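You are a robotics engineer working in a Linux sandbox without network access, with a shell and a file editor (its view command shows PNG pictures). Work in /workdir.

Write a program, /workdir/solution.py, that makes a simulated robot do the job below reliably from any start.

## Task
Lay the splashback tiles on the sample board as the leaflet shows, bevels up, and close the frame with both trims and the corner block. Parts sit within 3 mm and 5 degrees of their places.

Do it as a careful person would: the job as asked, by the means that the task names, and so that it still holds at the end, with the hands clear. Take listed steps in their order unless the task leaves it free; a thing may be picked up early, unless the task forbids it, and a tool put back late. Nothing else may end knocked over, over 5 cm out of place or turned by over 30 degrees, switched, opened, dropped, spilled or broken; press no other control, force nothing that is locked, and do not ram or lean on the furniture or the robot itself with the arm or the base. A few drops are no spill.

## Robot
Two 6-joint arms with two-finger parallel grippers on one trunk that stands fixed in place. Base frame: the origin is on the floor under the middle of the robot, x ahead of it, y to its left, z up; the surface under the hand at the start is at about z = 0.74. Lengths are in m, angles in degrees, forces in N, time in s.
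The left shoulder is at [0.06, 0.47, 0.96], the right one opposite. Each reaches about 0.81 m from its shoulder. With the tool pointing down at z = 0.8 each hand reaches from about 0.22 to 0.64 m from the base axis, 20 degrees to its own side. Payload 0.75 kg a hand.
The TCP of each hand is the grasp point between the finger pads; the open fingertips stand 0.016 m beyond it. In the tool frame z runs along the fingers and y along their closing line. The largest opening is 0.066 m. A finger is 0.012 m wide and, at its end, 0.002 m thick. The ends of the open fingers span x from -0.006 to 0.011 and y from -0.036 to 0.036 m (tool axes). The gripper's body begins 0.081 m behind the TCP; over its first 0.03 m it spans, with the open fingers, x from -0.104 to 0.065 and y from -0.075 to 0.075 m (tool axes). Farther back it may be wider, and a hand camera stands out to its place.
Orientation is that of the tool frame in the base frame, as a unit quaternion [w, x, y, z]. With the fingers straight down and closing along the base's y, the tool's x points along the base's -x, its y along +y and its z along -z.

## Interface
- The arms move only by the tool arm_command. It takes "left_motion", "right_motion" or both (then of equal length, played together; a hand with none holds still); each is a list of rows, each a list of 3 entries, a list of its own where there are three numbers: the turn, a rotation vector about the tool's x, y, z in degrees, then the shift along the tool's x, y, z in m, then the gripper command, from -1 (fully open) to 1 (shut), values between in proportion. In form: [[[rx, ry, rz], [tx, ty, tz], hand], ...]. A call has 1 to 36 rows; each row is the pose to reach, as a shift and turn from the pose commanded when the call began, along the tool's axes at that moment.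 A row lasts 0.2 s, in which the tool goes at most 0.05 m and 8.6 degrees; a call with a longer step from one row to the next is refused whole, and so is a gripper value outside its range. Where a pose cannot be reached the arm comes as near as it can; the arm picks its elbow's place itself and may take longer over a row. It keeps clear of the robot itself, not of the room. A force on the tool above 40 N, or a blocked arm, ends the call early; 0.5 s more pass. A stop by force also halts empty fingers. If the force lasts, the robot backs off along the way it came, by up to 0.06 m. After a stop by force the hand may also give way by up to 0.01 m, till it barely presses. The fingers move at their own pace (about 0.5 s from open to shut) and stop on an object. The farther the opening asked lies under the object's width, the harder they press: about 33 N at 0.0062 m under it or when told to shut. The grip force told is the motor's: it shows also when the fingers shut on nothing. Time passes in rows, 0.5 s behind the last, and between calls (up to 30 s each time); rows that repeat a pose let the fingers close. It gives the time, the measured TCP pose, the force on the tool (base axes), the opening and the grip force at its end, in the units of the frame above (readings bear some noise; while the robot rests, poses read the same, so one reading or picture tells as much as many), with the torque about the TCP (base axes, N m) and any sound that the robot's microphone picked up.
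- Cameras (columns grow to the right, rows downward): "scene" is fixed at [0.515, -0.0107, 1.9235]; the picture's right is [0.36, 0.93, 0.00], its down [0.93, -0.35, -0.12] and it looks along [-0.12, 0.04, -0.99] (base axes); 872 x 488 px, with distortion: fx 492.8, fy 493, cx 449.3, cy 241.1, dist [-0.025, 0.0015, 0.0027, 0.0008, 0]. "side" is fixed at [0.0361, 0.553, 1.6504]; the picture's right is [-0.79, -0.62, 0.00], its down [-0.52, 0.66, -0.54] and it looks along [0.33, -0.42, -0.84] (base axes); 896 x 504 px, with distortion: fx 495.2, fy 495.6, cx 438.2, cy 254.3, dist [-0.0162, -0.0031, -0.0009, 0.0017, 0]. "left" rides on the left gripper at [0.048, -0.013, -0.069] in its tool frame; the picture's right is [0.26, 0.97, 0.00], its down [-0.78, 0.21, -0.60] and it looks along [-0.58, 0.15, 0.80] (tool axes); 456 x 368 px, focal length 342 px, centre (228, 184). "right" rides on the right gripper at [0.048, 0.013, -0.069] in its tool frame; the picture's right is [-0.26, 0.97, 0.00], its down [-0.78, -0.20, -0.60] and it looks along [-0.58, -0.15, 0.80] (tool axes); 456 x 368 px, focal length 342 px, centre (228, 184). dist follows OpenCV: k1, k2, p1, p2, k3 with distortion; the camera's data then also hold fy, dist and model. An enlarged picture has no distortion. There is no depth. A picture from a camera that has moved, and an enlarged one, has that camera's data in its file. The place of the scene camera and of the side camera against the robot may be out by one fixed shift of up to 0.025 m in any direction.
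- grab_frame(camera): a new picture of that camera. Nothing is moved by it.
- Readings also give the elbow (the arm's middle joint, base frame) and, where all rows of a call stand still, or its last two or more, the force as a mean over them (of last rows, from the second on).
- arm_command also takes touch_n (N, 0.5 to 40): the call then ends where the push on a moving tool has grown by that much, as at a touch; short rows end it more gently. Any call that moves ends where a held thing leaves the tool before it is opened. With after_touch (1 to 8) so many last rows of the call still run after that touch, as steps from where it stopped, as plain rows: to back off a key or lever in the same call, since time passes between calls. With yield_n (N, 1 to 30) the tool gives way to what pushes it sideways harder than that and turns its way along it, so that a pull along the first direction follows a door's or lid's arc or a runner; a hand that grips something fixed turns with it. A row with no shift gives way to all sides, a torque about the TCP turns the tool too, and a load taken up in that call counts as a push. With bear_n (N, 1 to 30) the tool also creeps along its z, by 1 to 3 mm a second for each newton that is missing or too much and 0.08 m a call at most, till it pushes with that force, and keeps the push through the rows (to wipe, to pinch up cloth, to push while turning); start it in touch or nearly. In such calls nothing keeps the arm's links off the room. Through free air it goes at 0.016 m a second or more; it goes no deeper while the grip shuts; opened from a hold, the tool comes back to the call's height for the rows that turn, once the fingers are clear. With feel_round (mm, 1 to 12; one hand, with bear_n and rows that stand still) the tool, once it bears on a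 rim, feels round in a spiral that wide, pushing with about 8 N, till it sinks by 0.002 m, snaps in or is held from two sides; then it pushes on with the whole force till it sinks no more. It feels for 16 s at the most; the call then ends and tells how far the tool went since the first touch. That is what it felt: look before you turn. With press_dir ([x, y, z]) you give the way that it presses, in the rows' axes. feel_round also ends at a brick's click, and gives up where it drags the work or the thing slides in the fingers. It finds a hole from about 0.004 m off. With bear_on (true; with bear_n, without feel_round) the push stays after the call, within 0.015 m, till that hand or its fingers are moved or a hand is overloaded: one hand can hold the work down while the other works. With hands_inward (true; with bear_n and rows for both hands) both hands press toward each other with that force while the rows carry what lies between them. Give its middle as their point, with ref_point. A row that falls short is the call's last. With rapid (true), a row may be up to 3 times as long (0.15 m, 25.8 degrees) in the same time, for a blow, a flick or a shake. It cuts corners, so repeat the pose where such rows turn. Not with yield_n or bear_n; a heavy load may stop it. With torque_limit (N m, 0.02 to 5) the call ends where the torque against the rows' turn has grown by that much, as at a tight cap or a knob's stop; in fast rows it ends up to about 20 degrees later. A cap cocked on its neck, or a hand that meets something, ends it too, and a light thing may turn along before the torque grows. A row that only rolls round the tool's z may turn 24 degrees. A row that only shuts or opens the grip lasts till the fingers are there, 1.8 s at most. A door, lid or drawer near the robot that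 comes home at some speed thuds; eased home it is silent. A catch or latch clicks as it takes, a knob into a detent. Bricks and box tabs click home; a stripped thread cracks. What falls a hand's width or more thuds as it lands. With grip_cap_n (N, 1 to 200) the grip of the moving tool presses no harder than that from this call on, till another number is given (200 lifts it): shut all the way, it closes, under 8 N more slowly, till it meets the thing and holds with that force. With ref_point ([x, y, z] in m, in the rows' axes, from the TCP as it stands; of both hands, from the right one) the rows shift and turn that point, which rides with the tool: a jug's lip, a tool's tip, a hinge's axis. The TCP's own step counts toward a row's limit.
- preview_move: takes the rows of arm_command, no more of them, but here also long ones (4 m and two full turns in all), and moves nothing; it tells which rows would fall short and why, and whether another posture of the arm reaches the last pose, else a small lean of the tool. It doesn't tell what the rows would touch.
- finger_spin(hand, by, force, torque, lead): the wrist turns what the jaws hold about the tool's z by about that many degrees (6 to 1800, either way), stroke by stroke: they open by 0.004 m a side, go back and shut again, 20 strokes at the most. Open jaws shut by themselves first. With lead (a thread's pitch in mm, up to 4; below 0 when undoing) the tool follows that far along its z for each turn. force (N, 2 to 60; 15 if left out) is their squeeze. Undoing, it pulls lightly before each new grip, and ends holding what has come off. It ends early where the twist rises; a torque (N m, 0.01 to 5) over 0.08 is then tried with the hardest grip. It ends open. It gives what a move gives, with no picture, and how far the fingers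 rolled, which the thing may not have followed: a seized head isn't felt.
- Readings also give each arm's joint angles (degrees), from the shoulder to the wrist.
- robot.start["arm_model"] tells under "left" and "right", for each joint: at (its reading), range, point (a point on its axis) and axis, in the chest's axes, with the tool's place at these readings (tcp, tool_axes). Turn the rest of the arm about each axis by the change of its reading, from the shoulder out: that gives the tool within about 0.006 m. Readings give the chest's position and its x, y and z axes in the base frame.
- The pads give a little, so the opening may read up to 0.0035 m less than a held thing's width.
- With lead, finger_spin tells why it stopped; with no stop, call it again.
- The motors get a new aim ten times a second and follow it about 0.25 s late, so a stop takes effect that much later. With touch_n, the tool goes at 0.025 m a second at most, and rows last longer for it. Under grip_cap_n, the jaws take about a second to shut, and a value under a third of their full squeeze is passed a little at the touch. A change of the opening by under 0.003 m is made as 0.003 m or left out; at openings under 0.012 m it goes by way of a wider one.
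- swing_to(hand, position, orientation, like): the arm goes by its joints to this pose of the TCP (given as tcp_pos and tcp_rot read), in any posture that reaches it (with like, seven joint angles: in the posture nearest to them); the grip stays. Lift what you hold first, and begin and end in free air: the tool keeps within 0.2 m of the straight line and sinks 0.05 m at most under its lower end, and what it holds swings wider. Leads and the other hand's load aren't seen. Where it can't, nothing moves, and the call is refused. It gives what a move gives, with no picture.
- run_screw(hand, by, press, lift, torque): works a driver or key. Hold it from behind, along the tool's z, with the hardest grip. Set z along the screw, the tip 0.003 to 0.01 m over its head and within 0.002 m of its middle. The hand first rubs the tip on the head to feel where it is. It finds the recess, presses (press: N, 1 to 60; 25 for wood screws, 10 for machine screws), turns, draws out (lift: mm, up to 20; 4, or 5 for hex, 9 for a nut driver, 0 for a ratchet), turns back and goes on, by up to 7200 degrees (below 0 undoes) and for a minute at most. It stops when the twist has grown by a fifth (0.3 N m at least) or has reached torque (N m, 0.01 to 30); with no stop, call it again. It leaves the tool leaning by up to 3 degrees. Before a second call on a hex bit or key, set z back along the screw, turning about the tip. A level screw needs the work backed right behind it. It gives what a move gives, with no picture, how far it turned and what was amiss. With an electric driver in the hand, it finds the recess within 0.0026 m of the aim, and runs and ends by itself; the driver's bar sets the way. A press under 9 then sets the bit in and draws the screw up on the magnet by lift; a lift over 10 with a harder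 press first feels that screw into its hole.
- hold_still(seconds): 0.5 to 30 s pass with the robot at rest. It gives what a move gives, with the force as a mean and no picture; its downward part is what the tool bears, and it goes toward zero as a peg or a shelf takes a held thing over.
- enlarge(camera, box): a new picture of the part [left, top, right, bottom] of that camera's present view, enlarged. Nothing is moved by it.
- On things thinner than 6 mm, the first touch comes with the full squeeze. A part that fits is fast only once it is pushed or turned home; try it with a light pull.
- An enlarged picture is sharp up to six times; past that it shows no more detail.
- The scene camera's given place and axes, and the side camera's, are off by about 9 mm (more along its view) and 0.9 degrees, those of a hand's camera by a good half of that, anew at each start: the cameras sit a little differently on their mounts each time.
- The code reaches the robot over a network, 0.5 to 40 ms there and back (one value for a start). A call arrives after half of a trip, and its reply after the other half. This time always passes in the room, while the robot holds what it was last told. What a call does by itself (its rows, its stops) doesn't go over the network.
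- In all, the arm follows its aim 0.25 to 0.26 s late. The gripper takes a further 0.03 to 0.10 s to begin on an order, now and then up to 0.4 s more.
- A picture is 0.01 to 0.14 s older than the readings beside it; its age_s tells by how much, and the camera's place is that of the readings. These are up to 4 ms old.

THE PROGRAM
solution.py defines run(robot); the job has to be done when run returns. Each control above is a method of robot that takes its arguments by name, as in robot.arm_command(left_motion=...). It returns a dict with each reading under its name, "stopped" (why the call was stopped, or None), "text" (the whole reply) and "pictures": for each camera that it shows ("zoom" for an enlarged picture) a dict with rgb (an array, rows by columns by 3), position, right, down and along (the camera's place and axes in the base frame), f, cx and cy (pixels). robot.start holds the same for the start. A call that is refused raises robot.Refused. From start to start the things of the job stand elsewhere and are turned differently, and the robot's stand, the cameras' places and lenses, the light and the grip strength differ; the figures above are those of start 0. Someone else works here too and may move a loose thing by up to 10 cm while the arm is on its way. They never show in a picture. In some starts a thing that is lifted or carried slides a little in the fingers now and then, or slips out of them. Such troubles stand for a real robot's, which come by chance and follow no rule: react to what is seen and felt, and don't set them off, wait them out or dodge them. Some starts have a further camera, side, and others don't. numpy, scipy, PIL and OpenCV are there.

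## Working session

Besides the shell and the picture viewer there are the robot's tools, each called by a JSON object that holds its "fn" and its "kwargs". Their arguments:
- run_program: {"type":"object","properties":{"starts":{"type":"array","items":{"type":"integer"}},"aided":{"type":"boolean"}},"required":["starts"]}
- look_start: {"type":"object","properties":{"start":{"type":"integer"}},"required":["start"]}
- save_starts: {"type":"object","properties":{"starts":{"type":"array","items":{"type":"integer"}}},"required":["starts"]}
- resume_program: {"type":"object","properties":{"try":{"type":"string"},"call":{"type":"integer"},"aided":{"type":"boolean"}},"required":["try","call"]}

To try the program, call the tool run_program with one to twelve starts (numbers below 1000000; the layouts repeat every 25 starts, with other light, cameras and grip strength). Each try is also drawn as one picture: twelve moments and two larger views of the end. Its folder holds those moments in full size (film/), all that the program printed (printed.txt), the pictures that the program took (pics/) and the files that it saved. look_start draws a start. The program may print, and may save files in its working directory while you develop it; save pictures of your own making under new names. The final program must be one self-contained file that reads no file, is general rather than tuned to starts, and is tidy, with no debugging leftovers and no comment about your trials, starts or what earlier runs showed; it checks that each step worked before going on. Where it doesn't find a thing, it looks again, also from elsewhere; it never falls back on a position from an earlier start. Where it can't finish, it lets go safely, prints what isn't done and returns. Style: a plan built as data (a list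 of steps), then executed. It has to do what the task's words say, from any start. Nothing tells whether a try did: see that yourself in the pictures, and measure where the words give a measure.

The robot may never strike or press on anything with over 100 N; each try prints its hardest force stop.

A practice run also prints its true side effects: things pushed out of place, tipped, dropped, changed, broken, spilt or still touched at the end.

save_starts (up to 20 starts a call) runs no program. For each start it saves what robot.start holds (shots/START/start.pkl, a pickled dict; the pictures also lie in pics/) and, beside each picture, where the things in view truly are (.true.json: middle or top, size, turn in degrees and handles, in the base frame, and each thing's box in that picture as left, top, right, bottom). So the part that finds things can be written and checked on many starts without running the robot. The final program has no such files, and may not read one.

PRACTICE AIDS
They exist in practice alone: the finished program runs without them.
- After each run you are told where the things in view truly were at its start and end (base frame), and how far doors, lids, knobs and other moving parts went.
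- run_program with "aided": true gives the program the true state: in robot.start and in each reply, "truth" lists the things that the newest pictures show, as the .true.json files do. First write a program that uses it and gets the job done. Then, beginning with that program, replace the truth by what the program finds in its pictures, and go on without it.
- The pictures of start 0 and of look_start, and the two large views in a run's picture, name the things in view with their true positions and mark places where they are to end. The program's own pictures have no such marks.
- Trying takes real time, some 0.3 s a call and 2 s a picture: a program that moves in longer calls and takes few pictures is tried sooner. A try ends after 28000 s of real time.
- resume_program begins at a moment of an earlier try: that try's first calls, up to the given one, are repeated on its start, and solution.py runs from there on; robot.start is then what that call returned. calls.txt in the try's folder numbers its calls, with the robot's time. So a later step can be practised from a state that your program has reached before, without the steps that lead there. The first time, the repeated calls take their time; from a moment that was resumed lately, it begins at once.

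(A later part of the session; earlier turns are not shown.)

```bash
cd /workdir && cat src/a_base.py src/b_shapes.py src/c_fit.py
```

```text
"""Lays the splashback sample: four rows of tiles, then the corner block and both trims."""
import itertools
from dataclasses import dataclass, replace
from functools import cached_property, partial

import cv2
import numpy as np
from scipy.linalg import block_diag
from scipy.optimize import linprog
from scipy.spatial.transform import Rotation

MM = 1e-3
DEG = np.pi / 180
TABLE_Z = 0.74
UP = np.array([0.0, 0.0, 1.0])


# ---------------------------------------------------------------- geometry

def turn(vector):
    return cv2.Rodrigues(np.asarray(vector, float))[0]


def turn_vector(rotation):
    return Rotation.from_matrix(rotation).as_rotvec()


def rot_x(a):
    c, s = np.cos(a), np.sin(a)
    return np.array([[1, 0, 0], [0, c, -s], [0, s, c]])


def rot_y(a):
    c, s = np.cos(a), np.sin(a)
    return np.array([[c, 0, s], [0, 1, 0], [-s, 0, c]])


def rot_z(a):
    c, s = np.cos(a), np.sin(a)
    return np.array([[c, -s, 0], [s, c, 0], [0, 0, 1]])


def frame(rotation=None, place=(0, 0, 0)):
    pose = np.eye(4)
    if rotation is not None:
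        pose[:3, :3] = rotation
    pose[:3, 3] = place
    return pose


def flat(x, y, z, yaw=0.0):
    return frame(rot_z(yaw), (x, y, z))


def inverse(pose):
    return frame(pose[:3, :3].T, -pose[:3, :3].T @ pose[:3, 3])


def apply(pose, points):
    return np.asarray(points) @ pose[:3, :3].T + pose[:3, 3]


def shifted(pose, shift):
    return frame(pose[:3, :3], pose[:3, 3] + shift)


def nudged(pose, step):
    """The pose moved by step: a shift, then a turn about its own origin, both in outer axes."""
    return frame(turn(step[3:]) @ pose[:3, :3], pose[:3, 3] + step[:3])


def difference(pose, origin):
    """The step that nudges origin to pose."""
    return np.r_[pose[:3, 3] - origin[:3, 3], turn_vector(pose[:3, :3] @ origin[:3, :3].T)]


def rates(function, values):
    """How the pose that the function gives changes with each of the values."""
    pose = function(values)
    return np.array([difference(function(values + step), pose) / 1e-6 for step in np.eye(len(values)) * 1e-6]).T


def yaw_of(pose):
    return np.arctan2(pose[1, 0], pose[0, 0])


def wrap(angle, period=2 * np.pi):
    return (angle + period / 2) % period - period / 2


def unit(vector):
    return vector / (np.linalg.norm(vector, axis=-1, keepdims=True) + 1e-12)


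def heading(angle):
    return np.array([np.cos(angle), np.sin(angle), 0.0])


def lattice(xs, ys, zs):
    return list(itertools.product(np.linspace(*xs), np.linspace(*ys), np.linspace(*zs)))


def spread(shift, height, tilt, yaw):
    """Standard deviations of a step, from millimetres and degrees."""
    return np.array([shift * MM, shift * MM, height * MM, tilt * DEG, tilt * DEG, yaw * DEG])


# ---------------------------------------------------------------- the things of the job

# Tints as log(red / green), log(green / blue) under white light.
TINTS = {"wood": (0.20, 0.36), "neutral": (0.0, -0.02), "green": (-0.75, 0.30),
         "blue": (-0.28, -0.22), "oak": (0.33, 0.32), "brass": (0.08, 0.55)}


class Prism:
    """An upright convex solid whose top edge may be bevelled; stations line its sides."""

    def __init__(self, corners, bottom, top, tint, bevel=(0.0, 0.0), pitch=3 * MM):
        corners = np.asarray(corners, float)
        sides = np.roll(corners, -1, 0) - corners
        width, drop = bevel
        self.corners, self.bottom, self.top, self.tint = corners, bottom, top, tint
        normals, offsets = [UP, -UP], [top, -bottom]
        points, along, outward = [], [], []
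        for corner, side in zip(corners, sides):
            length = np.linalg.norm(side)
            tangent = np.r_[side / length, 0.0]
            out = np.cross(tangent, UP)
            start = np.r_[corner, 0.0]
            normals.append(out)
            offsets.append(out @ start)
            if width:
                slope = unit(out * drop + UP * width)
                normals.append(slope)
                offsets.append(slope @ (start + UP * (top - drop)))
            margin = min(length / 2, max(width, 1.5 * MM))
            for t in np.linspace(margin, length - margin, 1 + int((length - 2 * margin) / pitch)):
                foot = start + tangent * t
                crease = foot - out * width + UP * top if width else np.full(3, np.nan)
                points.append([foot + UP * bottom, foot + UP * (top - drop), crease])
                along.append(tangent)
                outward.append(out)
        self.normals, self.offsets = np.array(normals), np.array(offsets)
        self.points, self.along, self.outward = map(np.array, (points, along, outward))
        self.middle = np.r_[corners.mean(0), (bottom + top) / 2]
        self.radius = np.linalg.norm(np.c_[corners, np.full(len(corners), top)] - self.middle, axis=1).max()

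    def depth(self, points):
        """How far each point lies inside; negative outside."""
        return (self.offsets - points @ self.normals.T).min(-1)


def rectangle(x, y, length, width):
    return np.array([(-1, -1), (1, -1), (1, 1), (-1, 1)]) * (length / 2, width / 2) + (x, y)


def circle(x, y, radius, sides=8):
    angles = (np.arange(sides) + 0.5) * 2 * np.pi / sides
    return np.c_[np.cos(angles), np.sin(angles)] * radius / np.cos(np.pi / sides) + (x, y)


@dataclass(eq=False)
class Shape:
    """A thing's solids in its own frame: origin under its middle, x along its length."""
    solids: list
    size: tuple
    holes: tuple = ()

    @property
    def period(self):
        return np.pi / 2 if self.size[0] == self.size[1] else np.pi

    @property
    def turns(self):
        return [flat(0, 0, 0, yaw) for yaw in np.arange(0, 6.2, self.period)]

    @property
    def corners(self):
        return np.c_[self.solids[0].corners, np.zeros(4)]

    @cached_property
    def sole(self):
        """Points all over its underside, closer together than a pin is wide."""
        xs, ys = (np.linspace(-side / 2, side / 2, int(side / (4 * MM)) + 2) for side in self.size[:2])
        return np.array(list(itertools.product(xs, ys, [4 * MM])))


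def tile_shape(length, tint):
    size = (length, TILE_WIDTH, TILE_HEIGHT)
    return Shape([Prism(rectangle(0, 0, *size[:2]), 0, TILE_HEIGHT, tint, BEVEL)], size)


def trim_shape(length, width, tint, holes):
    solids = [Prism(rectangle(0, 0, length, width), 0, TRIM_HEIGHT, tint)]
    solids += [Prism(circle(x, 0, HOLE_RADIUS), TRIM_HEIGHT, TRIM_HEIGHT + 0.05 * MM, "hole")
               for x in holes]
    return Shape(solids, (length, width, TRIM_HEIGHT), holes)


def toppled_shape(shape):
    """A part on its side: a trim with its holes across it, the block with its hole along it."""
    length, width, height = shape.size
    size = (height, width, length) if length == width else (length, height, width)
    return Shape([Prism(rectangle(0, 0, *size[:2]), 0, size[2], shape.solids[0].tint)], size)


def board_shape():
    """Origin: on the table under the inner corner of the two fixed trims; x away, y left."""
    w, top = TRIM_WIDTH, SLAB + 13.1 * MM

    def box(near, far, right, left):
        return np.array([(near, right), (far, right), (far, left), (near, left)]) * MM

    solids = [Prism(box(-216.9, 15.9, -315.5, 15.9), 0, SLAB, "blue"),
              Prism(box(0.2, 15.8, -313.4, 15.8), SLAB, top, "oak"),
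              Prism(box(-214.6, -0.8, 0.2, 15.8), SLAB, top, "oak")]
    solids += [Prism(circle(x, y, PIN_RADIUS), SLAB, SLAB + PIN_HEIGHT, "brass", PIN_TIP)
               for x, y in PINS]
    solids += [Prism(circle(x, y, SCREW_RADIUS), top, top + 0.5 * MM, "neutral") for x, y in SCREWS]
    return Shape(solids, (DEPTH + 2 * w, SPAN + 2 * w, top))


def leaflet_shape():
    """The sheet on its stand, as a wedge: x away, y up, z to the right."""
    side = [(0, 0), (STAND_DEPTH, 0), SHEET_HEIGHT * SHEET_UP[::2]]
    return Shape([Prism(side, -SHEET_WIDTH / 2, SHEET_WIDTH / 2, "neutral")], (STAND_DEPTH, SHEET_HEIGHT, SHEET_WIDTH))


TILE_LENGTH, TILE_WIDTH, TILE_HEIGHT = 98.6 * MM, 49.15 * MM, 9.5 * MM
BEVEL = (6 * MM, 2.3 * MM)
TRIM_WIDTH, TRIM_HEIGHT, HOLE_RADIUS = 16 * MM, 13.4 * MM, 3.7 * MM
DEPTH, SPAN, SLAB = 199 * MM, 297.8 * MM, 11.6 * MM
PIN_RADIUS, PIN_HEIGHT, PIN_TIP = 2.9 * MM, 12 * MM, (1.3 * MM, 1.5 * MM)
LONG_HOLE, SHORT_HOLE = 110 * MM, 70 * MM
SCREW_RADIUS = 4 * MM
NEAR_LINE, RIGHT_LINE = -DEPTH - TRIM_WIDTH / 2, -SPAN - TRIM_WIDTH / 2
PINS = [(NEAR_LINE, RIGHT_LINE)] + [(NEAR_LINE, -SPAN / 2 + s * LONG_HOLE) for s in (-1, 1)] \
    + [(-DEPTH / 2 + s * SHORT_HOLE, RIGHT_LINE) for s in (-1, 1)]
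SHEET_WIDTH, SHEET_HEIGHT, SHEET_LEAN, STAND_DEPTH = 0.42, 0.302, 30 * DEG, 0.195
SHEET_UP = np.array([np.sin(SHEET_LEAN), 0, np.cos(SHEET_LEAN)])
SCREWS = np.array([(8, 8), (8, -148.9), (8, -297.8), (-199, 8)]) * MM
SHAPES = {"black tile": tile_shape(TILE_LENGTH, "neutral"),
          "grey tile": tile_shape(TILE_LENGTH, "neutral"),
          "green tile": tile_shape(TILE_LENGTH, "green"),
          "half tile": tile_shape(TILE_WIDTH, "neutral"),
          "long trim": trim_shape(296.5 * MM, TRIM_WIDTH, "oak", (-LONG_HOLE, LONG_HOLE)),
          "short trim": trim_shape(197.4 * MM, TRIM_WIDTH, "oak", (-SHORT_HOLE, SHORT_HOLE)),
          "corner block": trim_shape(15.5 * MM, 15.5 * MM, "brass", (0.0,)),
          "board": board_shape(),
          "leaflet": leaflet_shape()}
TOPPLED = {kind: toppled_shape(shape) for kind, shape in SHAPES.items() if shape.holes}


@dataclass(eq=False)
class Thing:
    """The share tells how much of its outline the last pictures of it bore out."""
    kind: str
    pose: np.ndarray
    toppled: bool = False
    share: float = 1.0

    @property
    def shape(self):
        return (TOPPLED if self.toppled else SHAPES)[self.kind]

    @property
    def place(self):
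        return self.pose[:3, 3]


# ---------------------------------------------------------------- fitting models to pictures

class View:
    """An undistorted picture, the pixels of it that are of use, and screens that may hide the work."""

    def __init__(self, picture):
        self.rgb = picture["rgb"].astype(np.float32)
        self.f, self.centre = picture["f"], np.array([picture["cx"], picture["cy"]]) - 0.5
        axes = np.array([picture[name] for name in ("right", "down", "along")], float).T
        self.given = frame(Rotation.from_matrix(axes).as_matrix(), picture["position"])
        self.clear, self.screens = np.ones(self.rgb.shape[:2], np.uint8), []

    def project(self, camera, points):
        local = (points - camera[:3, 3]) @ camera[:3, :3]
        return self.centre + self.f * local[..., :2] / np.maximum(local[..., 2:], 1e-3)

    def rays(self, camera, pixels):
        local = np.c_[(pixels - self.centre) / self.f, np.ones(len(pixels))]
        return unit(local @ camera[:3, :3].T)

    def hide(self, camera, points):
        outline = cv2.convexHull(np.clip(self.project(camera, points), -2e4, 2e4).astype(np.int32))
        cv2.fillConvexPoly(self.clear, outline, 0)

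    def sample(self, pixels, image=None):
        """Values of the image at pixels (rows by columns by 2); zero outside it."""
        image = self.rgb if image is None else image
        return cv2.remap(image, pixels.astype(np.float32), None, cv2.INTER_LINEAR)

    def shows(self, pixels):
        if pixels.size == 0:
            return np.zeros(pixels.shape[:-1], bool)
        pixels = np.nan_to_num(pixels, nan=-9.0)
        return self.sample(pixels.reshape(-1, 1, 2), self.clear).reshape(pixels.shape[:-1]) > 0


def tint_of(rgb):
    logs = np.log(rgb + 6.0)
    return logs[..., :2] - logs[..., 1:]


def cast(eye, rays, things, inset=0.0):
    """Distance to the first solid along each ray, and that solid's tint."""
    distance = np.full(len(rays), np.inf)
    tints = np.tile(TINTS["wood"], (len(rays), 1))
    for thing in things:
        origin = (eye - thing.place) @ thing.pose[:3, :3]
        local = rays @ thing.pose[:3, :3]
        for solid in thing.shape.solids:
            if solid.tint == "hole":
                continue
            to_middle = solid.middle - origin
            near = np.flatnonzero(to_middle @ to_middle - (local @ to_middle) ** 2 < solid.radius ** 2)
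            rate = local[near] @ solid.normals.T
            at = (solid.offsets - inset - solid.normals @ origin) / np.where(rate == 0, 1e-12, rate)
            enter = np.where(rate < 0, at, -np.inf).max(1)
            leave = np.where(rate >= 0, at, np.inf).min(1)
            hit = (enter < leave) & (enter > 0) & (enter < distance[near])
            distance[near[hit]] = enter[hit]
            tints[near[hit]] = TINTS[solid.tint]
    return distance, tints


def tops(points, things):
    """The height of the things over these points, or 0 where there is none."""
    eye = points.mean(0) + 50 * UP
    rays = unit(points - eye)
    return np.maximum(eye[2] + rays[:, 2] * cast(eye, rays, things)[0], 0)


@dataclass
class Edges:
    """Model points, each with the pixel and the normal of the picture edge found for it.

    A seam, a narrow gap, or a side seen against its own tint may show no edge; all other points are firm.
    """
    view: View
    owner: np.ndarray
    end: np.ndarray
    local: np.ndarray
    pixel: np.ndarray
    normal: np.ndarray
    weight: np.ndarray
    firm: np.ndarray


def find_edges(view, camera, things, reach):
    """Seeks every visible side of the things within reach pixels of where it is expected.

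    A side shows up to three parallel lines (foot, shoulder, top of the bevel), which are sought
    together, and only where the tint changes across them as the model says it should.
    """
    solids = [(i, thing, solid) for i, thing in enumerate(things) for solid in thing.shape.solids]
    owner = np.concatenate([np.full(len(s.points), i) for i, _, s in solids])
    end = np.concatenate([np.abs(s.outward[:, 0]) > 0.5 for _, _, s in solids])
    local = np.concatenate([s.points for _, _, s in solids])
    points = np.concatenate([apply(t.pose, s.points) for _, t, s in solids])
    along = np.concatenate([s.along @ t.pose[:3, :3].T for _, t, s in solids])
    inside = np.concatenate([np.tile(TINTS.get(s.tint, (np.nan, np.nan)), (len(s.points), 1))
                             for _, _, s in solids])
    eye = camera[:3, 3]
    pixels = view.project(camera, points)
    keep = view.shows(pixels[:, 1]) & ((points[:, 1] - eye) @ camera[:3, 2] > 0.03)
    owner, end, local, points, along, inside, pixels = (
        a[keep] for a in (owner, end, local, points, along, inside, pixels))
    rays = np.nan_to_num(points - eye).reshape(-1, 3)
    first, _ = cast(eye, unit(rays), things + view.screens, 0.3 * MM)
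    seen = (first > np.linalg.norm(rays, axis=1)).reshape(-1, 3) & ~np.isnan(points[..., 0])
    keep = seen[:, 1]
    owner, end, local, points, along, inside, pixels, seen = (
        a[keep] for a in (owner, end, local, points, along, inside, pixels, seen))
    pixel = pixels[:, 1]
    if len(pixel) == 0:
        return Edges(view, owner, end, local[:, 1], pixel, pixel, np.zeros(0), end)
    tangent = unit(view.project(camera, points[:, 1] + along * MM) - pixel)
    normal = np.c_[-tangent[:, 1], tangent[:, 0]]
    lines = np.where(seen, np.nan_to_num(((pixels - pixel[:, None]) * normal[:, None]).sum(-1)), 0)
    seen &= np.abs(lines) < 30
    lines = np.where(seen, lines, 0)
    outer = np.maximum(lines[:, 0], 0) + 2.5
    past = view.rays(camera, pixel + normal * outer[:, None])
    distance, outside = cast(eye, past, things + view.screens)
    abutting = eye[2] + past[:, 2] * distance > points[:, 0, 2] + 3 * MM
    shaded = ~abutting & (tops(points[:, 0] + np.cross(along, UP) * 6.5 * MM, things) > points[:, 0, 2] + 3 * MM)

    pad = int(np.abs(lines).max()) + 6
    steps = np.arange(-reach - pad, reach + pad + 0.1, 0.5)
    track = pixel[:, None] + normal[:, None] * steps[None, :, None]
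    profile = sum(view.sample(track + t * tangent[:, None]) for t in (-1.5, -0.5, 0.5, 1.5)) / 4
    free = view.sample(track, view.clear.astype(np.float32))
    slope = np.zeros(track.shape[:2], np.float32)
    slope[:, 2:-2] = np.linalg.norm(profile[:, 4:] - profile[:, :-4], axis=-1)
    slope = cv2.GaussianBlur(slope, (5, 1), 1.0) / (profile.mean((1, 2))[:, None] + 30)
    strength = np.sqrt(slope + 0.02) - np.sqrt(0.02)
    shifts = np.arange(-reach, reach + 0.1, 0.5)
    rows = np.tile(np.arange(len(pixel))[:, None], (1, len(shifts)))

    def at(image, offset):
        return view.sample(np.dstack([(shifts + offset[:, None] - steps[0]) * 2, rows]), image)

    score = sum(at(strength, lines[:, k]) * seen[:, k:k + 1] for k in range(3))
    within, beyond = at(profile, np.full(len(pixel), -2.0)), at(profile, outer)
    step = np.nan_to_num(outside - inside)
    size = np.linalg.norm(step, axis=1)[:, None]
    change = tint_of(beyond) - tint_of(within)
    share = (change * step[:, None]).sum(-1) / (size ** 2 + 1e-9)
    agreement = np.where(size > 0.1, np.clip((share - 0.15) / 0.4, 0, 1), 0.5)
    brighter = np.log((within.sum(-1) + 20) / (beyond.sum(-1) + 20))
    glare = (inside == TINTS["brass"]).all(1)[:, None] * np.clip(brighter / 0.2 - 0.3, 0, 1)
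    agreement = np.maximum(agreement, np.maximum(glare, 0.5 * shaded[:, None]))
    agreement = np.where(np.isnan(inside[:, :1]), np.minimum(np.abs(brighter) / 0.4, 1), agreement)
    score *= agreement * (at(free, np.full(len(pixel), -3.0)) > 0.99) * (at(free, outer + 1) > 0.99)
    best = np.argmax(score * np.exp(-0.5 * (shifts / reach) ** 2), 1)
    index = np.arange(len(best))
    left, peak, right = (score[index, np.clip(best + k, 0, len(shifts) - 1)] for k in (-1, 0, 1))
    fine = 0.5 * (left - right) / np.minimum(left - 2 * peak + right, -1e-6)
    shift = shifts[best] + 0.5 * np.clip(fine, -1, 1)
    weight = np.clip((peak - 0.08) / 0.3, 0, 1) * (best > 0) * (best < len(shifts) - 1)
    firm = (size[:, 0] > 0.1) & ~abutting & ~shaded | np.isnan(inside[:, 0])
    return Edges(view, owner, end, local[:, 1], pixel + normal * shift[:, None], normal, weight, firm)


@dataclass
class Fit:
    """For each thing, its stations [long sides, ends]: those in sight, those that tell, those on an edge."""
    camera: np.ndarray
    covariance: np.ndarray
    sighted: dict
    stations: dict
    matched: dict

    def share(self, *things):
        """The part of the things' visible outlines that lies on edges of the picture."""
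        return sum(self.matched[t].sum() for t in things) / max(sum(self.stations[t].sum() for t in things), 1)

    def confirms(self, thing, least=10):
        stations, matched = self.stations[thing], self.matched[thing]
        return matched.sum() >= max(least, 0.5 * self.sighted[thing].sum()) and self.share(thing) > 0.6 \
            and (matched >= 0.35 * stations - 0.5).all()

    def refutes(self, thing):
        return self.stations[thing].sum() >= 20 and self.share(thing) < 0.35


def fit(views, camera, covariance, things, doubts, reaches=(8, 4, 2), start=None, carried=False):
    """Adjusts the camera, and the things that have a doubt (in their own axes), to the views' edges.

    If the last thing is carried along with the camera, its doubt is that of its place in the hand.
    """
    free = [thing for thing in things if thing in doubts]
    priors = [camera] + [thing.pose for thing in free]
    axes = [block_diag(t.pose[:3, :3], t.pose[:3, :3]) / doubts[t] for t in free]
    information = block_diag(np.linalg.inv(covariance), *(a @ a.T for a in axes))
    if carried:
        link = np.eye(len(information))
        link[-6:, :6] = -rates(lambda step: nudged(camera, step) @ inverse(camera) @ priors[-1], np.zeros(6))
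        information = link.T @ information @ link
    column = np.array([6 + 6 * free.index(t) if t in free else -1 for t in things])
    camera = camera if start is None else start
    for reach in reaches:
        found = [find_edges(view, camera, things, reach) for view in views]
        for scale in (reach, reach / 2, reach / 3, reach / 3):
            now = [camera] + [thing.pose for thing in free]
            matrix = information.copy()
            pull = -information @ np.concatenate([difference(a, b) for a, b in zip(now, priors)])
            poses = np.array([thing.pose for thing in things])
            counts = np.zeros((3, len(things), 2))
            for edges in found:
                view, owner = edges.view, edges.owner
                arm = np.einsum("nij,nj->ni", poses[owner, :3, :3], edges.local)
                points = arm + poses[owner, :3, 3]
                seen = (points - camera[:3, 3]) @ camera[:3, :3]
                miss = ((view.project(camera, points) - edges.pixel) * edges.normal).sum(1)
                rate = np.c_[edges.normal, -(edges.normal * seen[:, :2]).sum(1) / seen[:, 2]]
                rate = rate * view.f / seen[:, 2:] @ camera[:3, :3].T
                jacobian = np.zeros((len(miss), len(pull)))
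                jacobian[:, :6] = -np.c_[rate, np.cross(points - camera[:3, 3], rate)]
                moving = np.flatnonzero(column[owner] >= 0)
                jacobian[moving[:, None], column[owner[moving], None] + np.arange(6)] = \
                    np.c_[rate, np.cross(arm, rate)][moving]
                weight = edges.weight * (edges.firm | (edges.weight > 0.45))
                weight /= (1 + (miss / scale) ** 2) ** 2 * max(scale, 1.0) ** 2
                matrix += jacobian.T @ (jacobian * weight[:, None])
                pull -= jacobian.T @ (weight * miss)
                hit = (edges.weight > 0.15) & (np.abs(miss) < np.maximum(1.2, 0.45 * MM * view.f / seen[:, 2]))
                for count, counted in zip(counts, (True, edges.firm | hit, hit)):
                    np.add.at(count, (owner, edges.end.astype(int)), counted)
            step = np.linalg.solve(matrix, pull).reshape(-1, 6)
            camera = nudged(camera, step[0])
            for thing, own in zip(free, step[1:]):
                thing.pose = nudged(thing.pose, own)
    return Fit(camera, np.linalg.inv(matrix)[:6, :6], *(dict(zip(things, count)) for count in counts))


def align_roughly(view, camera, things, step=5, margin=14):
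    """The camera, turned so that the tints of the model lie best on those of the picture."""
    height, width = (n // step for n in view.clear.shape)
    columns, rows = (np.arange(-margin, n + margin) * step + (step - 1) / 2 for n in (width, height))
    pixels = np.dstack(np.meshgrid(columns, rows))
    _, tints = cast(camera[:3, 3], view.rays(camera, pixels.reshape(-1, 2)), things + view.screens)
    model = cv2.GaussianBlur(np.float32(tints.reshape(pixels.shape)), (0, 0), 1.0)
    inner = pixels[margin:-margin, margin:-margin]
    seen = tint_of(view.sample(inner, cv2.blur(view.rgb, (step, step))))
    score = cv2.matchTemplate(model, seen, cv2.TM_CCOEFF_NORMED, mask=np.float32(view.shows(inner)))
    row, column = np.unravel_index(np.argmax(np.nan_to_num(score, nan=-1, posinf=-1, neginf=-1)), score.shape)
    right, down = (np.array([column, row]) - margin) * step / view.f * 0.9
    return camera @ frame(turn([-down, right, 0]))
```

```bash
cd /workdir && cat src/d1_find.py src/d2_room.py
```

```text
# ---------------------------------------------------------------- finding things on the table

CELL, MAP_Z = 2 * MM, TABLE_Z + 9 * MM


class TableMap:
    """The views laid flat on the table: rows run along x, columns along y."""

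    def __init__(self, views, camera, low, high):
        self.low = np.array(low, float)
        xs, ys = (np.arange(a, b, CELL / 2) + CELL / 4 for a, b in zip(low, high))
        xs, ys = xs[:len(xs) // 2 * 2], ys[:len(ys) // 2 * 2]
        grid = np.dstack(np.meshgrid(xs, ys, indexing="ij") + (np.full((len(xs), len(ys)), MAP_Z),))
        rgb, known = np.zeros(grid.shape, np.float32), np.zeros(grid.shape[:2], np.float32)
        for view in sorted(views, key=lambda v: v.f):
            pixels = view.project(camera, grid)
            covered = view.sample(pixels, view.clear.astype(np.float32)) > 0.999
            rgb[covered], known[covered] = view.sample(pixels)[covered], 1
        self.rgb, known = (cv2.resize(a, None, fx=0.5, fy=0.5, interpolation=cv2.INTER_AREA) for a in (rgb, known))
        self.known = known > 0.99
        self.tint = tint_of(self.rgb)
        warm = self.known & (self.tint.sum(-1) > np.percentile(self.tint.sum(-1)[self.known], 50)) \
            & (self.tint[..., 0] > 0)
        self.tint += np.float32(TINTS["wood"]) - np.median(self.tint[warm], 0)
        self.shine = np.log((self.rgb.sum(-1) + 20) / (np.median(self.rgb[warm].sum(-1)) + 20))

    def point(self, cell):
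        return self.low + (np.array(cell) + 0.5) * CELL

    def cells(self, points):
        return (np.asarray(points)[..., :2] - self.low) / CELL - 0.5

    def likeness(self, tint):
        """1 where the map has this tint, 0 where it is wood or unknown; glare may bleach brass."""
        red, yellow = np.moveaxis(self.tint - np.float32(TINTS["wood"]), -1, 0)
        brass = np.min([(yellow - 1.8 * red) / 0.3, yellow / 0.1 + 1.5, red / 0.1 + 3.5, self.shine / 0.2 + 3], 0)
        value = {"neutral": np.minimum(-(red + yellow) / 0.3, (red + 0.42) / 0.1),
                 "green": np.minimum((-red - 0.25) / 0.15, (yellow + 0.45) / 0.1),
                 "blue": np.minimum(-red / 0.3, (-yellow - 0.35) / 0.15),
                 "oak": (red - 0.3 * yellow) / 0.14,
                 "brass": np.maximum(brass, np.minimum(-red, self.shine) / 0.13)}[tint]
        return np.clip(value, 0, 1) * self.known

    def search(self, tint, size, yaws, count=1):
        """The best places (score, x, y, yaw) of a rectangle of this tint, set off from around it."""
        likeness = self.likeness(tint).astype(np.float32)
        half = int(np.hypot(*size[:2]) / 2 / CELL) + 6
        offsets = np.dstack(np.mgrid[-half:half + 1, -half:half + 1]) * CELL
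        best, best_yaw = np.full(likeness.shape, -1.0, np.float32), np.zeros(likeness.shape)
        for yaw in yaws:
            out = (np.abs(offsets @ rot_z(yaw)[:2, :2]) - np.array(size[:2]) / 2).max(-1)
            core, ring = out < -1 * MM, (out > 2 * MM) & (out < 8 * MM)
            score = cv2.filter2D(likeness, -1, np.float32(core / core.sum() - ring / ring.sum()),
                                 borderType=cv2.BORDER_REPLICATE)
            best_yaw[score > best] = yaw
            best = np.maximum(best, score)
        places = []
        for _ in range(count):
            cell = np.unravel_index(np.argmax(best), best.shape)
            places.append((float(best[cell]), *self.point(cell), best_yaw[cell]))
            outline = rectangle(0, 0, *np.add(size[:2], size[1] * 0.8))
            self.paint(best, flat(*places[-1][1:3], 0, best_yaw[cell]), outline, -1)
        return places

    def paint(self, image, pose, outline, value):
        corners = apply(pose, np.c_[outline, np.zeros(len(outline))])
        cv2.fillConvexPoly(image, np.int32(np.round(self.cells(corners)[:, ::-1])), value)

    def blank_unchanged(self, before):
        """Paints as bare wood all that looks as it did before."""
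        change = cv2.blur(np.log((self.rgb + 20) / (before + 20)) * self.known[..., None], (2, 2))
        changed = cv2.morphologyEx(np.uint8(np.abs(change).max(-1) > 0.08), cv2.MORPH_CLOSE, np.ones((19, 19)))
        self.tint[changed == 0] = TINTS["wood"]

    def blank(self, pose, solid):
        """Paints a solid that is accounted for as bare wood."""
        middle = solid.corners.mean(0)
        self.paint(self.tint, pose, solid.corners + np.sign(solid.corners - middle) * 2 * MM, TINTS["wood"])


# ---------------------------------------------------------------- the room, by the scene camera

WORK_AREA = np.array([(0.17, -0.72), (0.97, 0.68)])
SCENE_FOCUS = 1500
CLUTTER_HEIGHT = 0.16
STOCK = {"black tile": 5, "grey tile": 4, "green tile": 1, "half tile": 4,
         "long trim": 1, "short trim": 1, "corner block": 1}
SURE_SHARE = 0.8
LYING, ASKEW = spread(6, 0.01, 0.01, 4), spread(6, 5, 6, 5)
KNOWN = np.diag(spread(0.01, 0.01, 0.001, 0.001) ** 2)


class Trouble(Exception):
    """Something is not as planned; the room has to be looked at again."""


def near_misses(pose, shape):
    """The pose, and others near it from which a fit may begin."""
    swing = min(25 * DEG, 8 * MM / shape.size[0])
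    misses = [(0, 0, 0), (0, 0, 1), (0, 0, -1), (0, -4, 0), (0, 4, 0), (-6, 0, 0), (6, 0, 0)]
    misses += [(0, -13, 0), (0, 13, 0), (-13, 0, 0), (13, 0, 0)] if shape.holes else []
    return [pose @ flat(along * MM, across * MM, 0, turned * swing) for along, across, turned in misses]


def overlap(part, other):
    """The least level shift that takes a part out of another thing, pins apart."""
    points, shift = apply(inverse(other.pose) @ part.pose, part.shape.sole), np.zeros(3)
    for solid in other.shape.solids[:3]:
        sides = solid.normals[:, 2] == 0
        depths = solid.offsets[sides] - points[solid.depth(points) > 0] @ solid.normals[sides].T - 0.3 * MM
        depths = depths.max(0, initial=0)
        shift += solid.normals[sides][np.argmin(depths)] * depths.min()
    return other.pose[:3, :3] @ shift * (1, 1, 0)


def clashes(part, other):
    """Whether a part would have to lie in another thing, or be that very thing."""
    return np.linalg.norm(overlap(part, other)) > 2.5 * MM \
        or other.kind != "board" and np.linalg.norm((other.place - part.place)[:2]) < 6 * MM


def sheet_outline(margin):
    """Points round the leaflet's sheet, in the frame of the middle of its foot."""
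    corners = rectangle(SHEET_HEIGHT / 2, 0, SHEET_HEIGHT + 2 * margin, SHEET_WIDTH + 2 * margin)
    points = np.vstack([np.linspace(a, b, 30, False) for a, b in zip(corners, np.roll(corners, -1, 0))])
    return points[:, :1] * SHEET_UP + points[:, 1:] * (0, 1, 0) + 4 * MM * UP


def find_leaflet(table, eye, board):
    """The pose of the leaflet that stands behind the board, by the outline of its paper."""
    paper = cv2.blur(np.float32(table.likeness("neutral")), (3, 3))
    feet = np.array([(x, y, 0) for x in np.arange(15, 130, 3) for y in np.arange(-300, 0, 4)]) * MM
    feet, best = apply(board.pose, feet), (-np.inf, None)
    for yaw in yaw_of(board.pose) + np.arange(-16, 17, 1.5) * DEG:
        rays = feet[:, None] + np.vstack([sheet_outline(-5 * MM), sheet_outline(5 * MM)]) @ rot_z(yaw).T - eye
        cells = np.float32(table.cells(eye + rays * (MAP_Z - eye[2]) / rays[..., 2:])[..., ::-1])
        inner, outer = np.split(cv2.remap(paper, cells, None, cv2.INTER_NEAREST), 2, 1)
        known = np.split(cv2.remap(np.uint8(table.known), cells, None, cv2.INTER_NEAREST), 2, 1)[1]
        score = ((inner - outer) * known).sum(1)
        best = max(best, (score.max(), flat(*feet[np.argmax(score)], yaw)), key=lambda pair: pair[0])
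    return best[1]


def find_clutter(table, board, parts):
    """Upright solids round the grey things bigger than a tile, such as cartons, that stand behind the board."""
    for part in parts:
        table.blank(part.pose, part.shape.solids[0])
    grey = cv2.morphologyEx(np.uint8(table.likeness("neutral") > 0.5), cv2.MORPH_OPEN, np.ones((4, 4)))
    grey[:int(table.cells(board.place + 0.1)[0])] = 0
    grey = cv2.morphologyEx(grey, cv2.MORPH_CLOSE, cv2.getStructuringElement(cv2.MORPH_ELLIPSE, (25, 25)))
    hulls = [cv2.convexHull(outline, clockwise=True)[:, 0, ::-1]
             for outline in cv2.findContours(grey, cv2.RETR_EXTERNAL, cv2.CHAIN_APPROX_SIMPLE)[0]]
    return [Prism(table.point(hull), 0, TABLE_Z + CLUTTER_HEIGHT, "neutral") for hull in hulls
            if np.ptp(hull, axis=0).max() * CELL > 1.15 * TILE_LENGTH]


def lightness(views, camera, tile):
    """Brightness of a tile's faces against its surroundings; gloss only ever adds, so the darker ones count."""
    x, y = np.array(tile.shape.size[:2]) / 2 - BEVEL[0] / 2
    line, z = np.linspace(-0.8, 0.8, 12), TILE_HEIGHT - BEVEL[1] / 2
    faces = [[(t * x, s * y, z) for t in line] for s in (-1, 1)] + [[(s * x, t * y, z) for t in line] for s in (-1, 1)]
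    faces.append([(t * x * 0.8, t * y * 0.8, TILE_HEIGHT) for t in line])
    view = max(views, key=lambda v: v.shows(v.project(camera, apply(tile.pose, faces))).sum())
    pixels = view.project(camera, apply(tile.pose, faces))
    shades = sorted(np.median(face[shown]) for face, shown in zip(view.sample(pixels).mean(-1), view.shows(pixels))
                    if shown.any())
    around = view.rgb[::4, ::4].reshape(-1, 3)
    wood = around[np.abs(tint_of(around) - TINTS["wood"]).max(1) < 0.15]
    return shades[len(shades) // 4] / np.median(wood.mean(1))


def find_hole(view, camera, pose):
    """The middle, in this pose's axes, of the dark disc in oak near its origin; None if it is hidden."""
    offsets = np.array(lattice((-14, 14, 113), (-4, 4, 33), (0, 0, 1))) * MM
    ring = np.array([heading(angle) for angle in np.arange(16) * np.pi / 8])
    inner, outer, wood = (view.sample(view.project(camera, apply(pose, offsets[:, None] + ring * radius)))
                          for radius in HOLE_RADIUS + np.array([-0.7, 0.7, 1.8]) * MM)
    contrast = np.minimum(np.log((outer.sum(-1) + 20) / (inner.sum(-1) + 20)), 1) * (tint_of(wood)[..., 0] > 0.15)
    best = np.argmax(contrast.sum(1))
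    return offsets[best, :2] if (contrast[best] > 0.25).sum() >= 13 else None


class Room:
    """The board, the leaflet and the parts, as far as they have been seen."""

    def __init__(self, robot):
        self.robot, self.whole = robot, View(robot.start["pictures"]["scene"])
        self.camera = self.whole.given
        self.board = self.leaflet = self.front = self.memory = None
        self.parts, self.lost, self.clutter, self.stale = [], [], [], True

    @property
    def things(self):
        return [self.board] + self.parts

    def mask(self, view, camera):
        foot = np.array([(x, y, 0) for x in (0, STAND_DEPTH) for y in (-SHEET_WIDTH / 2, SHEET_WIDTH / 2)])
        points = apply(self.leaflet, np.vstack([sheet_outline(4 * MM), foot]))
        ahead = points[(points - camera[:3, 3]) @ camera[:3, 2] > 0.03]
        if len(ahead) > 2:
            view.hide(camera, ahead)

    def photograph(self, low, high, focus=SCENE_FOCUS):
        """Enlarged views from the scene camera that together show this part of the table."""
        size = np.array(self.whole.clear.shape[::-1])
        box = size * max(self.whole.f / focus, 1 / 6)
        grid = [(x, y, TABLE_Z) for x in np.linspace(low[0], high[0], 30) for y in np.linspace(low[1], high[1], 50)]
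        pixels = self.whole.project(self.camera, np.array(grid))
        pixels = np.clip(pixels[((pixels > -10) & (pixels < size + 10)).all(1)], 0, size)
        if len(pixels) == 0:
            return []
        first, last = pixels.min(0), pixels.max(0) - box
        counts = np.ceil(np.maximum(last - first, 0) / (0.9 * box)).astype(int) + 1
        lines = [np.linspace(a, b, n) if n > 1 else [(a + b) / 2] for a, b, n in zip(first, last, counts)]
        views = []
        for corner in np.clip(list(itertools.product(*lines)), 0, size - box):
            if (np.abs(pixels - corner - box / 2) < 0.45 * box).all(1).any():
                reply = self.robot.enlarge(camera="scene", box=[int(v) for v in (*corner, *(corner + box))])
                views.append(View(reply["pictures"]["zoom"]))
        return views

    def find_board(self, views):
        table = TableMap(views, self.camera, *WORK_AREA)
        size = np.array([DEPTH, SPAN]) + TRIM_WIDTH
        _, x, y, yaw = table.search("blue", size, np.arange(-10, 11, 2) * DEG)[0]
        board = Thing("board", flat(x, y, TABLE_Z, yaw) @ flat(*size / 2, 0))
        found = fit(views, self.camera, np.diag(spread(10, 20, 1, 1) ** 2), [board], {board: LYING}, (10, 6, 3, 2, 2))
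        if not found.confirms(board):
            raise Trouble("the board is not seen")
        self.board, self.camera = board, found.camera
        self.leaflet = find_leaflet(TableMap(views, self.camera, WORK_AREA[0], WORK_AREA[1] + (0.2, 0)),
                                    self.camera[:3, 3], board)

    def support(self, point):
        """The height of the table, or of the slab, under a point."""
        on_slab = self.board.shape.solids[0].depth(np.r_[apply(inverse(self.board.pose), point)[:2], SLAB / 2]) > 0
        return TABLE_Z + SLAB * on_slab

    def resting(self, part, things):
        """The pose in which the part comes to rest, about where it is, on the table and on these things."""
        shape, level = part.shape, flat(*part.place[:2], TABLE_Z, yaw_of(part.pose))
        points = shape.sole * np.r_[1 - 5 * MM / np.array(shape.size[:2]), 0]
        for x in shape.holes:
            points = points[np.hypot(points[:, 0] - x, points[:, 1]) > HOLE_RADIUS + 1.5 * MM]
        heights = np.maximum(tops(apply(level, points), things) - TABLE_Z, 0)
        along, across, height = linprog([0, 0, 1], -(points + UP), -heights, bounds=(None, None)).x
        return level @ frame(rot_y(-np.arctan(along)) @ rot_x(np.arctan(across)), height * UP)

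    def levelled(self, pose):
        """The pose laid flat on the table or the slab."""
        return flat(*pose[:2, 3], self.support(pose[:3, 3]), yaw_of(pose))

    def unsunk(self, part):
        """The part's pose, raised as far as a corner of it would lie in the table or the slab."""
        corners = apply(part.pose, part.shape.corners)
        return shifted(part.pose, UP * max(min(map(self.support, corners)) - corners[:, 2].min(), 0))

    def rests(self, part):
        """Whether the part lies flat on the table or the slab."""
        return np.abs(apply(part.pose, part.shape.corners)[:, 2] - self.support(part.place)).max() < 2.5 * MM

    @property
    def ceiling(self):
        """The height above which the hand and its load may travel."""
        return TABLE_Z + SLAB + TRIM_HEIGHT + 14 * MM

    def headroom(self, points):
        """How far the points stay from the leaflet and the other tall things."""
        local = apply(inverse(self.leaflet), points)
        gap = np.max([-local @ rot_y(SHEET_LEAN)[:, 0], np.abs(local[:, 1]) - SHEET_WIDTH / 2,
                      local[:, 2] - SHEET_HEIGHT * SHEET_UP[2]], 0).min()
        return min([gap] + [-solid.depth(points).max() for solid in self.clutter]) - 6 * MM

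    def clearance(self, points, level, skip=None):
        """How far the points stay from all that rises above this level."""
        gap = self.headroom(points) if points[:, 2].min() > level - 1.5 * MM else -np.inf
        points = points[points[:, 2] < level + 50 * MM]
        middle = points.mean(0)
        radius = np.linalg.norm(points - middle, axis=1).max() + 15 * MM
        for thing in self.things:
            origin = (middle - thing.place) @ thing.pose[:3, :3]
            for solid in thing.shape.solids if thing is not skip else ():
                if thing.place[2] + solid.top > level + 2 * MM \
                        and np.linalg.norm(origin - solid.middle) < radius + solid.radius:
                    gap = min(gap, -solid.depth((points - thing.place) @ thing.pose[:3, :3]).max())
        return gap

    def examine(self, views, camera, kind, start):
        """The part of this kind that lies about here, if the pictures bear it out; it rests on lower things."""
        shape = SHAPES[kind]
        views = [v for v in views if v.shows(v.project(camera, apply(start, shape.corners))).any()]
        others = [t for t in self.things if np.linalg.norm(t.place - start[:3, 3]) < 0.25 or t is self.board]
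        below = [t for t in others if t.place[2] < start[2, 3] - 2 * MM or t is self.board]
        postures = [(start, False)] + [(start @ turned, True) for turned in shape.turns[:len(shape.turns) // 2]
                                       if kind in TOPPLED]
        results = []
        for middle, toppled in postures if views else ():
            for pose in near_misses(middle, shape):
                part = Thing(kind, pose, toppled)
                for reaches in ((6, 3), (3, 2)):
                    part.pose = self.resting(part, below)
                    doubt = LYING if self.rests(part) else ASKEW
                    found = fit(views, camera, KNOWN, others + [part], {part: doubt}, reaches)
                afloat = np.abs(apply(part.pose - self.resting(part, below), part.shape.corners)[:, 2]).max() > 5 * MM
                part.pose, part.share = self.unsunk(part), found.share(part)
                if found.confirms(part) and not afloat and not any(clashes(part, other) for other in others):
                    merit = found.matched[part].sum() * part.share * (1 if self.rests(part) else 0.85)
                    results.append((merit * (0.9 if results else 1), part))
                if part.share > 0.9 and not afloat or part.share < 0.25 and not results:
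                    break
        return max(results, key=lambda pair: pair[0])[1] if results else None

    def missing(self, *kinds):
        return sum(STOCK[kind] for kind in kinds) - sum(part.kind in kinds for part in self.parts)

    def unsure(self, *kinds):
        """How many parts of these kinds are missing or doubtful."""
        return self.missing(*kinds) + sum(part.kind in kinds and part.share < SURE_SHARE for part in self.parts)

    def admit(self, part):
        """Adds a part that was missing; one that is clearly seen also takes the place of a doubtful one."""
        weakest = min((old for old in self.parts if old.kind == part.kind), key=lambda old: old.share, default=part)
        if self.missing(part.kind):
            self.parts.append(part)
        elif weakest.share < SURE_SHARE < part.share - 0.05:
            self.parts[self.parts.index(weakest)] = part

    def search(self, views, camera, before=None):
        """Seeks the parts that are unsure: beside the known ones, or where it looked otherwise before."""
        table, settled = TableMap(views, camera, *WORK_AREA), []
        if before is not None:
            table.blank_unchanged(before)
            settled = list(self.parts)
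        for solid in self.board.shape.solids[1:3]:
            table.blank(self.board.pose, solid)
        for kinds in (("grey tile", "black tile"), ("green tile",), ("half tile",),
                      ("long trim",), ("short trim",), ("corner block",)):
            if not self.unsure(*kinds):
                continue
            for part in set(self.parts) - set(settled):
                table.blank(part.pose, part.shape.solids[0])
            shape, wanted = SHAPES[kinds[0]], [kind for kind in kinds if self.unsure(kind)]
            yaws = np.arange(0, shape.period, min(10 * DEG, 8 * MM / shape.size[0]))
            for score, x, y, yaw in table.search(shape.solids[0].tint, shape.size, yaws, self.unsure(*kinds) + 8):
                part = score > 0.3 and self.unsure(*kinds) \
                    and self.examine(views, camera, wanted[0], flat(x, y, self.ceiling, yaw))
                if part:
                    part.kind = wanted[len(wanted) > 1 and int(lightness(views, camera, part) < 0.87)]
                    self.admit(part)

    def refine(self, trim):
        """Improves a held trim's pose by those of its holes that the arm does not hide."""
        rows, misses = [np.diag(1 / np.array([6 * MM, 0.5 * MM, 0.25 * DEG]))], [np.zeros(3)]
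        for x in trim.shape.holes:
            mouth = trim.pose @ flat(x, 0, TRIM_HEIGHT)
            view, *_ = self.photograph(mouth[:2, 3] - 0.01, mouth[:2, 3] + 0.01, 2 * SCENE_FOCUS)
            offset = find_hole(view, self.camera, mouth)
            if offset is not None:
                rows.append(np.array([(1, 0, 0), (0, 1, x)]) / (0.3 * MM))
                misses.append(offset / (0.3 * MM))
        along, across, yaw = np.linalg.lstsq(np.vstack(rows), np.concatenate(misses), rcond=None)[0]
        trim.pose = trim.pose @ flat(along, across, 0, yaw)

    def recheck(self, views):
        """Brings the parts that these views show up to date, drops those that are gone, and parts any that overlap."""
        def shown(part):
            corners = apply(part.pose, part.shape.corners)
            return np.any([view.shows(view.project(self.camera, corners)) for view in views], 0).mean() > 0.7

        parts = list(filter(shown, self.parts))
        found = fit(views, self.camera, KNOWN, self.things, dict.fromkeys(parts, LYING), (5, 3, 2))
        for part in sorted((part for part in parts if found.stations[part].sum() >= 10), key=found.share):
            part.share = found.share(part)
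            if part.share < 0.9 or not self.rests(part):
                self.parts.remove(part)
                better = self.examine(views, self.camera, part.kind, part.pose)
                (self.parts if better or found.confirms(part) else self.lost).append(better or part)
        for part, other in 4 * list(itertools.permutations(self.things, 2)):
            if part in parts:
                part.pose = shifted(part.pose, overlap(part, other) / 2)

    def recall(self, views):
        """Seeks the lost parts where they were last seen, since something may only have covered them."""
        for part in self.lost:
            again = self.missing(part.kind) and self.examine(views, self.camera, part.kind, part.pose)
            self.parts += [again] if again else []

    def survey(self, points=None):
        """Looks at the table round these points, or at all of it, and seeks what is missing."""
        views = self.photograph(*WORK_AREA if points is None else (points.min(0), points.max(0)))
        first, unsure = self.board is None, self.unsure(*STOCK)
        if first:
            self.find_board(views)
        for view in views:
            self.mask(view, self.camera)
        if self.missing(*STOCK) and not first:
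            self.recall(views)
            self.search(views, self.camera, self.memory)
        self.recheck(views)
        short = self.missing(*STOCK)
        if short and not first:
            self.search(views, self.camera, self.memory)
        if self.unsure(*STOCK) and (short or points is None):
            self.search(views, self.camera)
        self.stale = points is not None and (self.stale or self.unsure(*STOCK) > unsure)
        table = TableMap(views, self.camera, *WORK_AREA)
        if first:
            self.camera = fit(views, self.camera, np.diag(spread(1, 10, 0.7, 0.01) ** 2), self.things,
                              dict.fromkeys(self.things, LYING), (4, 2, 2)).camera
            self.front = min(apply(t.pose, t.shape.corners)[:, 0].min() for t in self.things)
            self.memory = TableMap(views, self.camera, *WORK_AREA).rgb
        elif not self.missing(*STOCK):
            self.memory[table.known], self.lost = table.rgb[table.known], []
        if points is None:
            self.clutter = find_clutter(table, self.board, self.parts)
        return views
```

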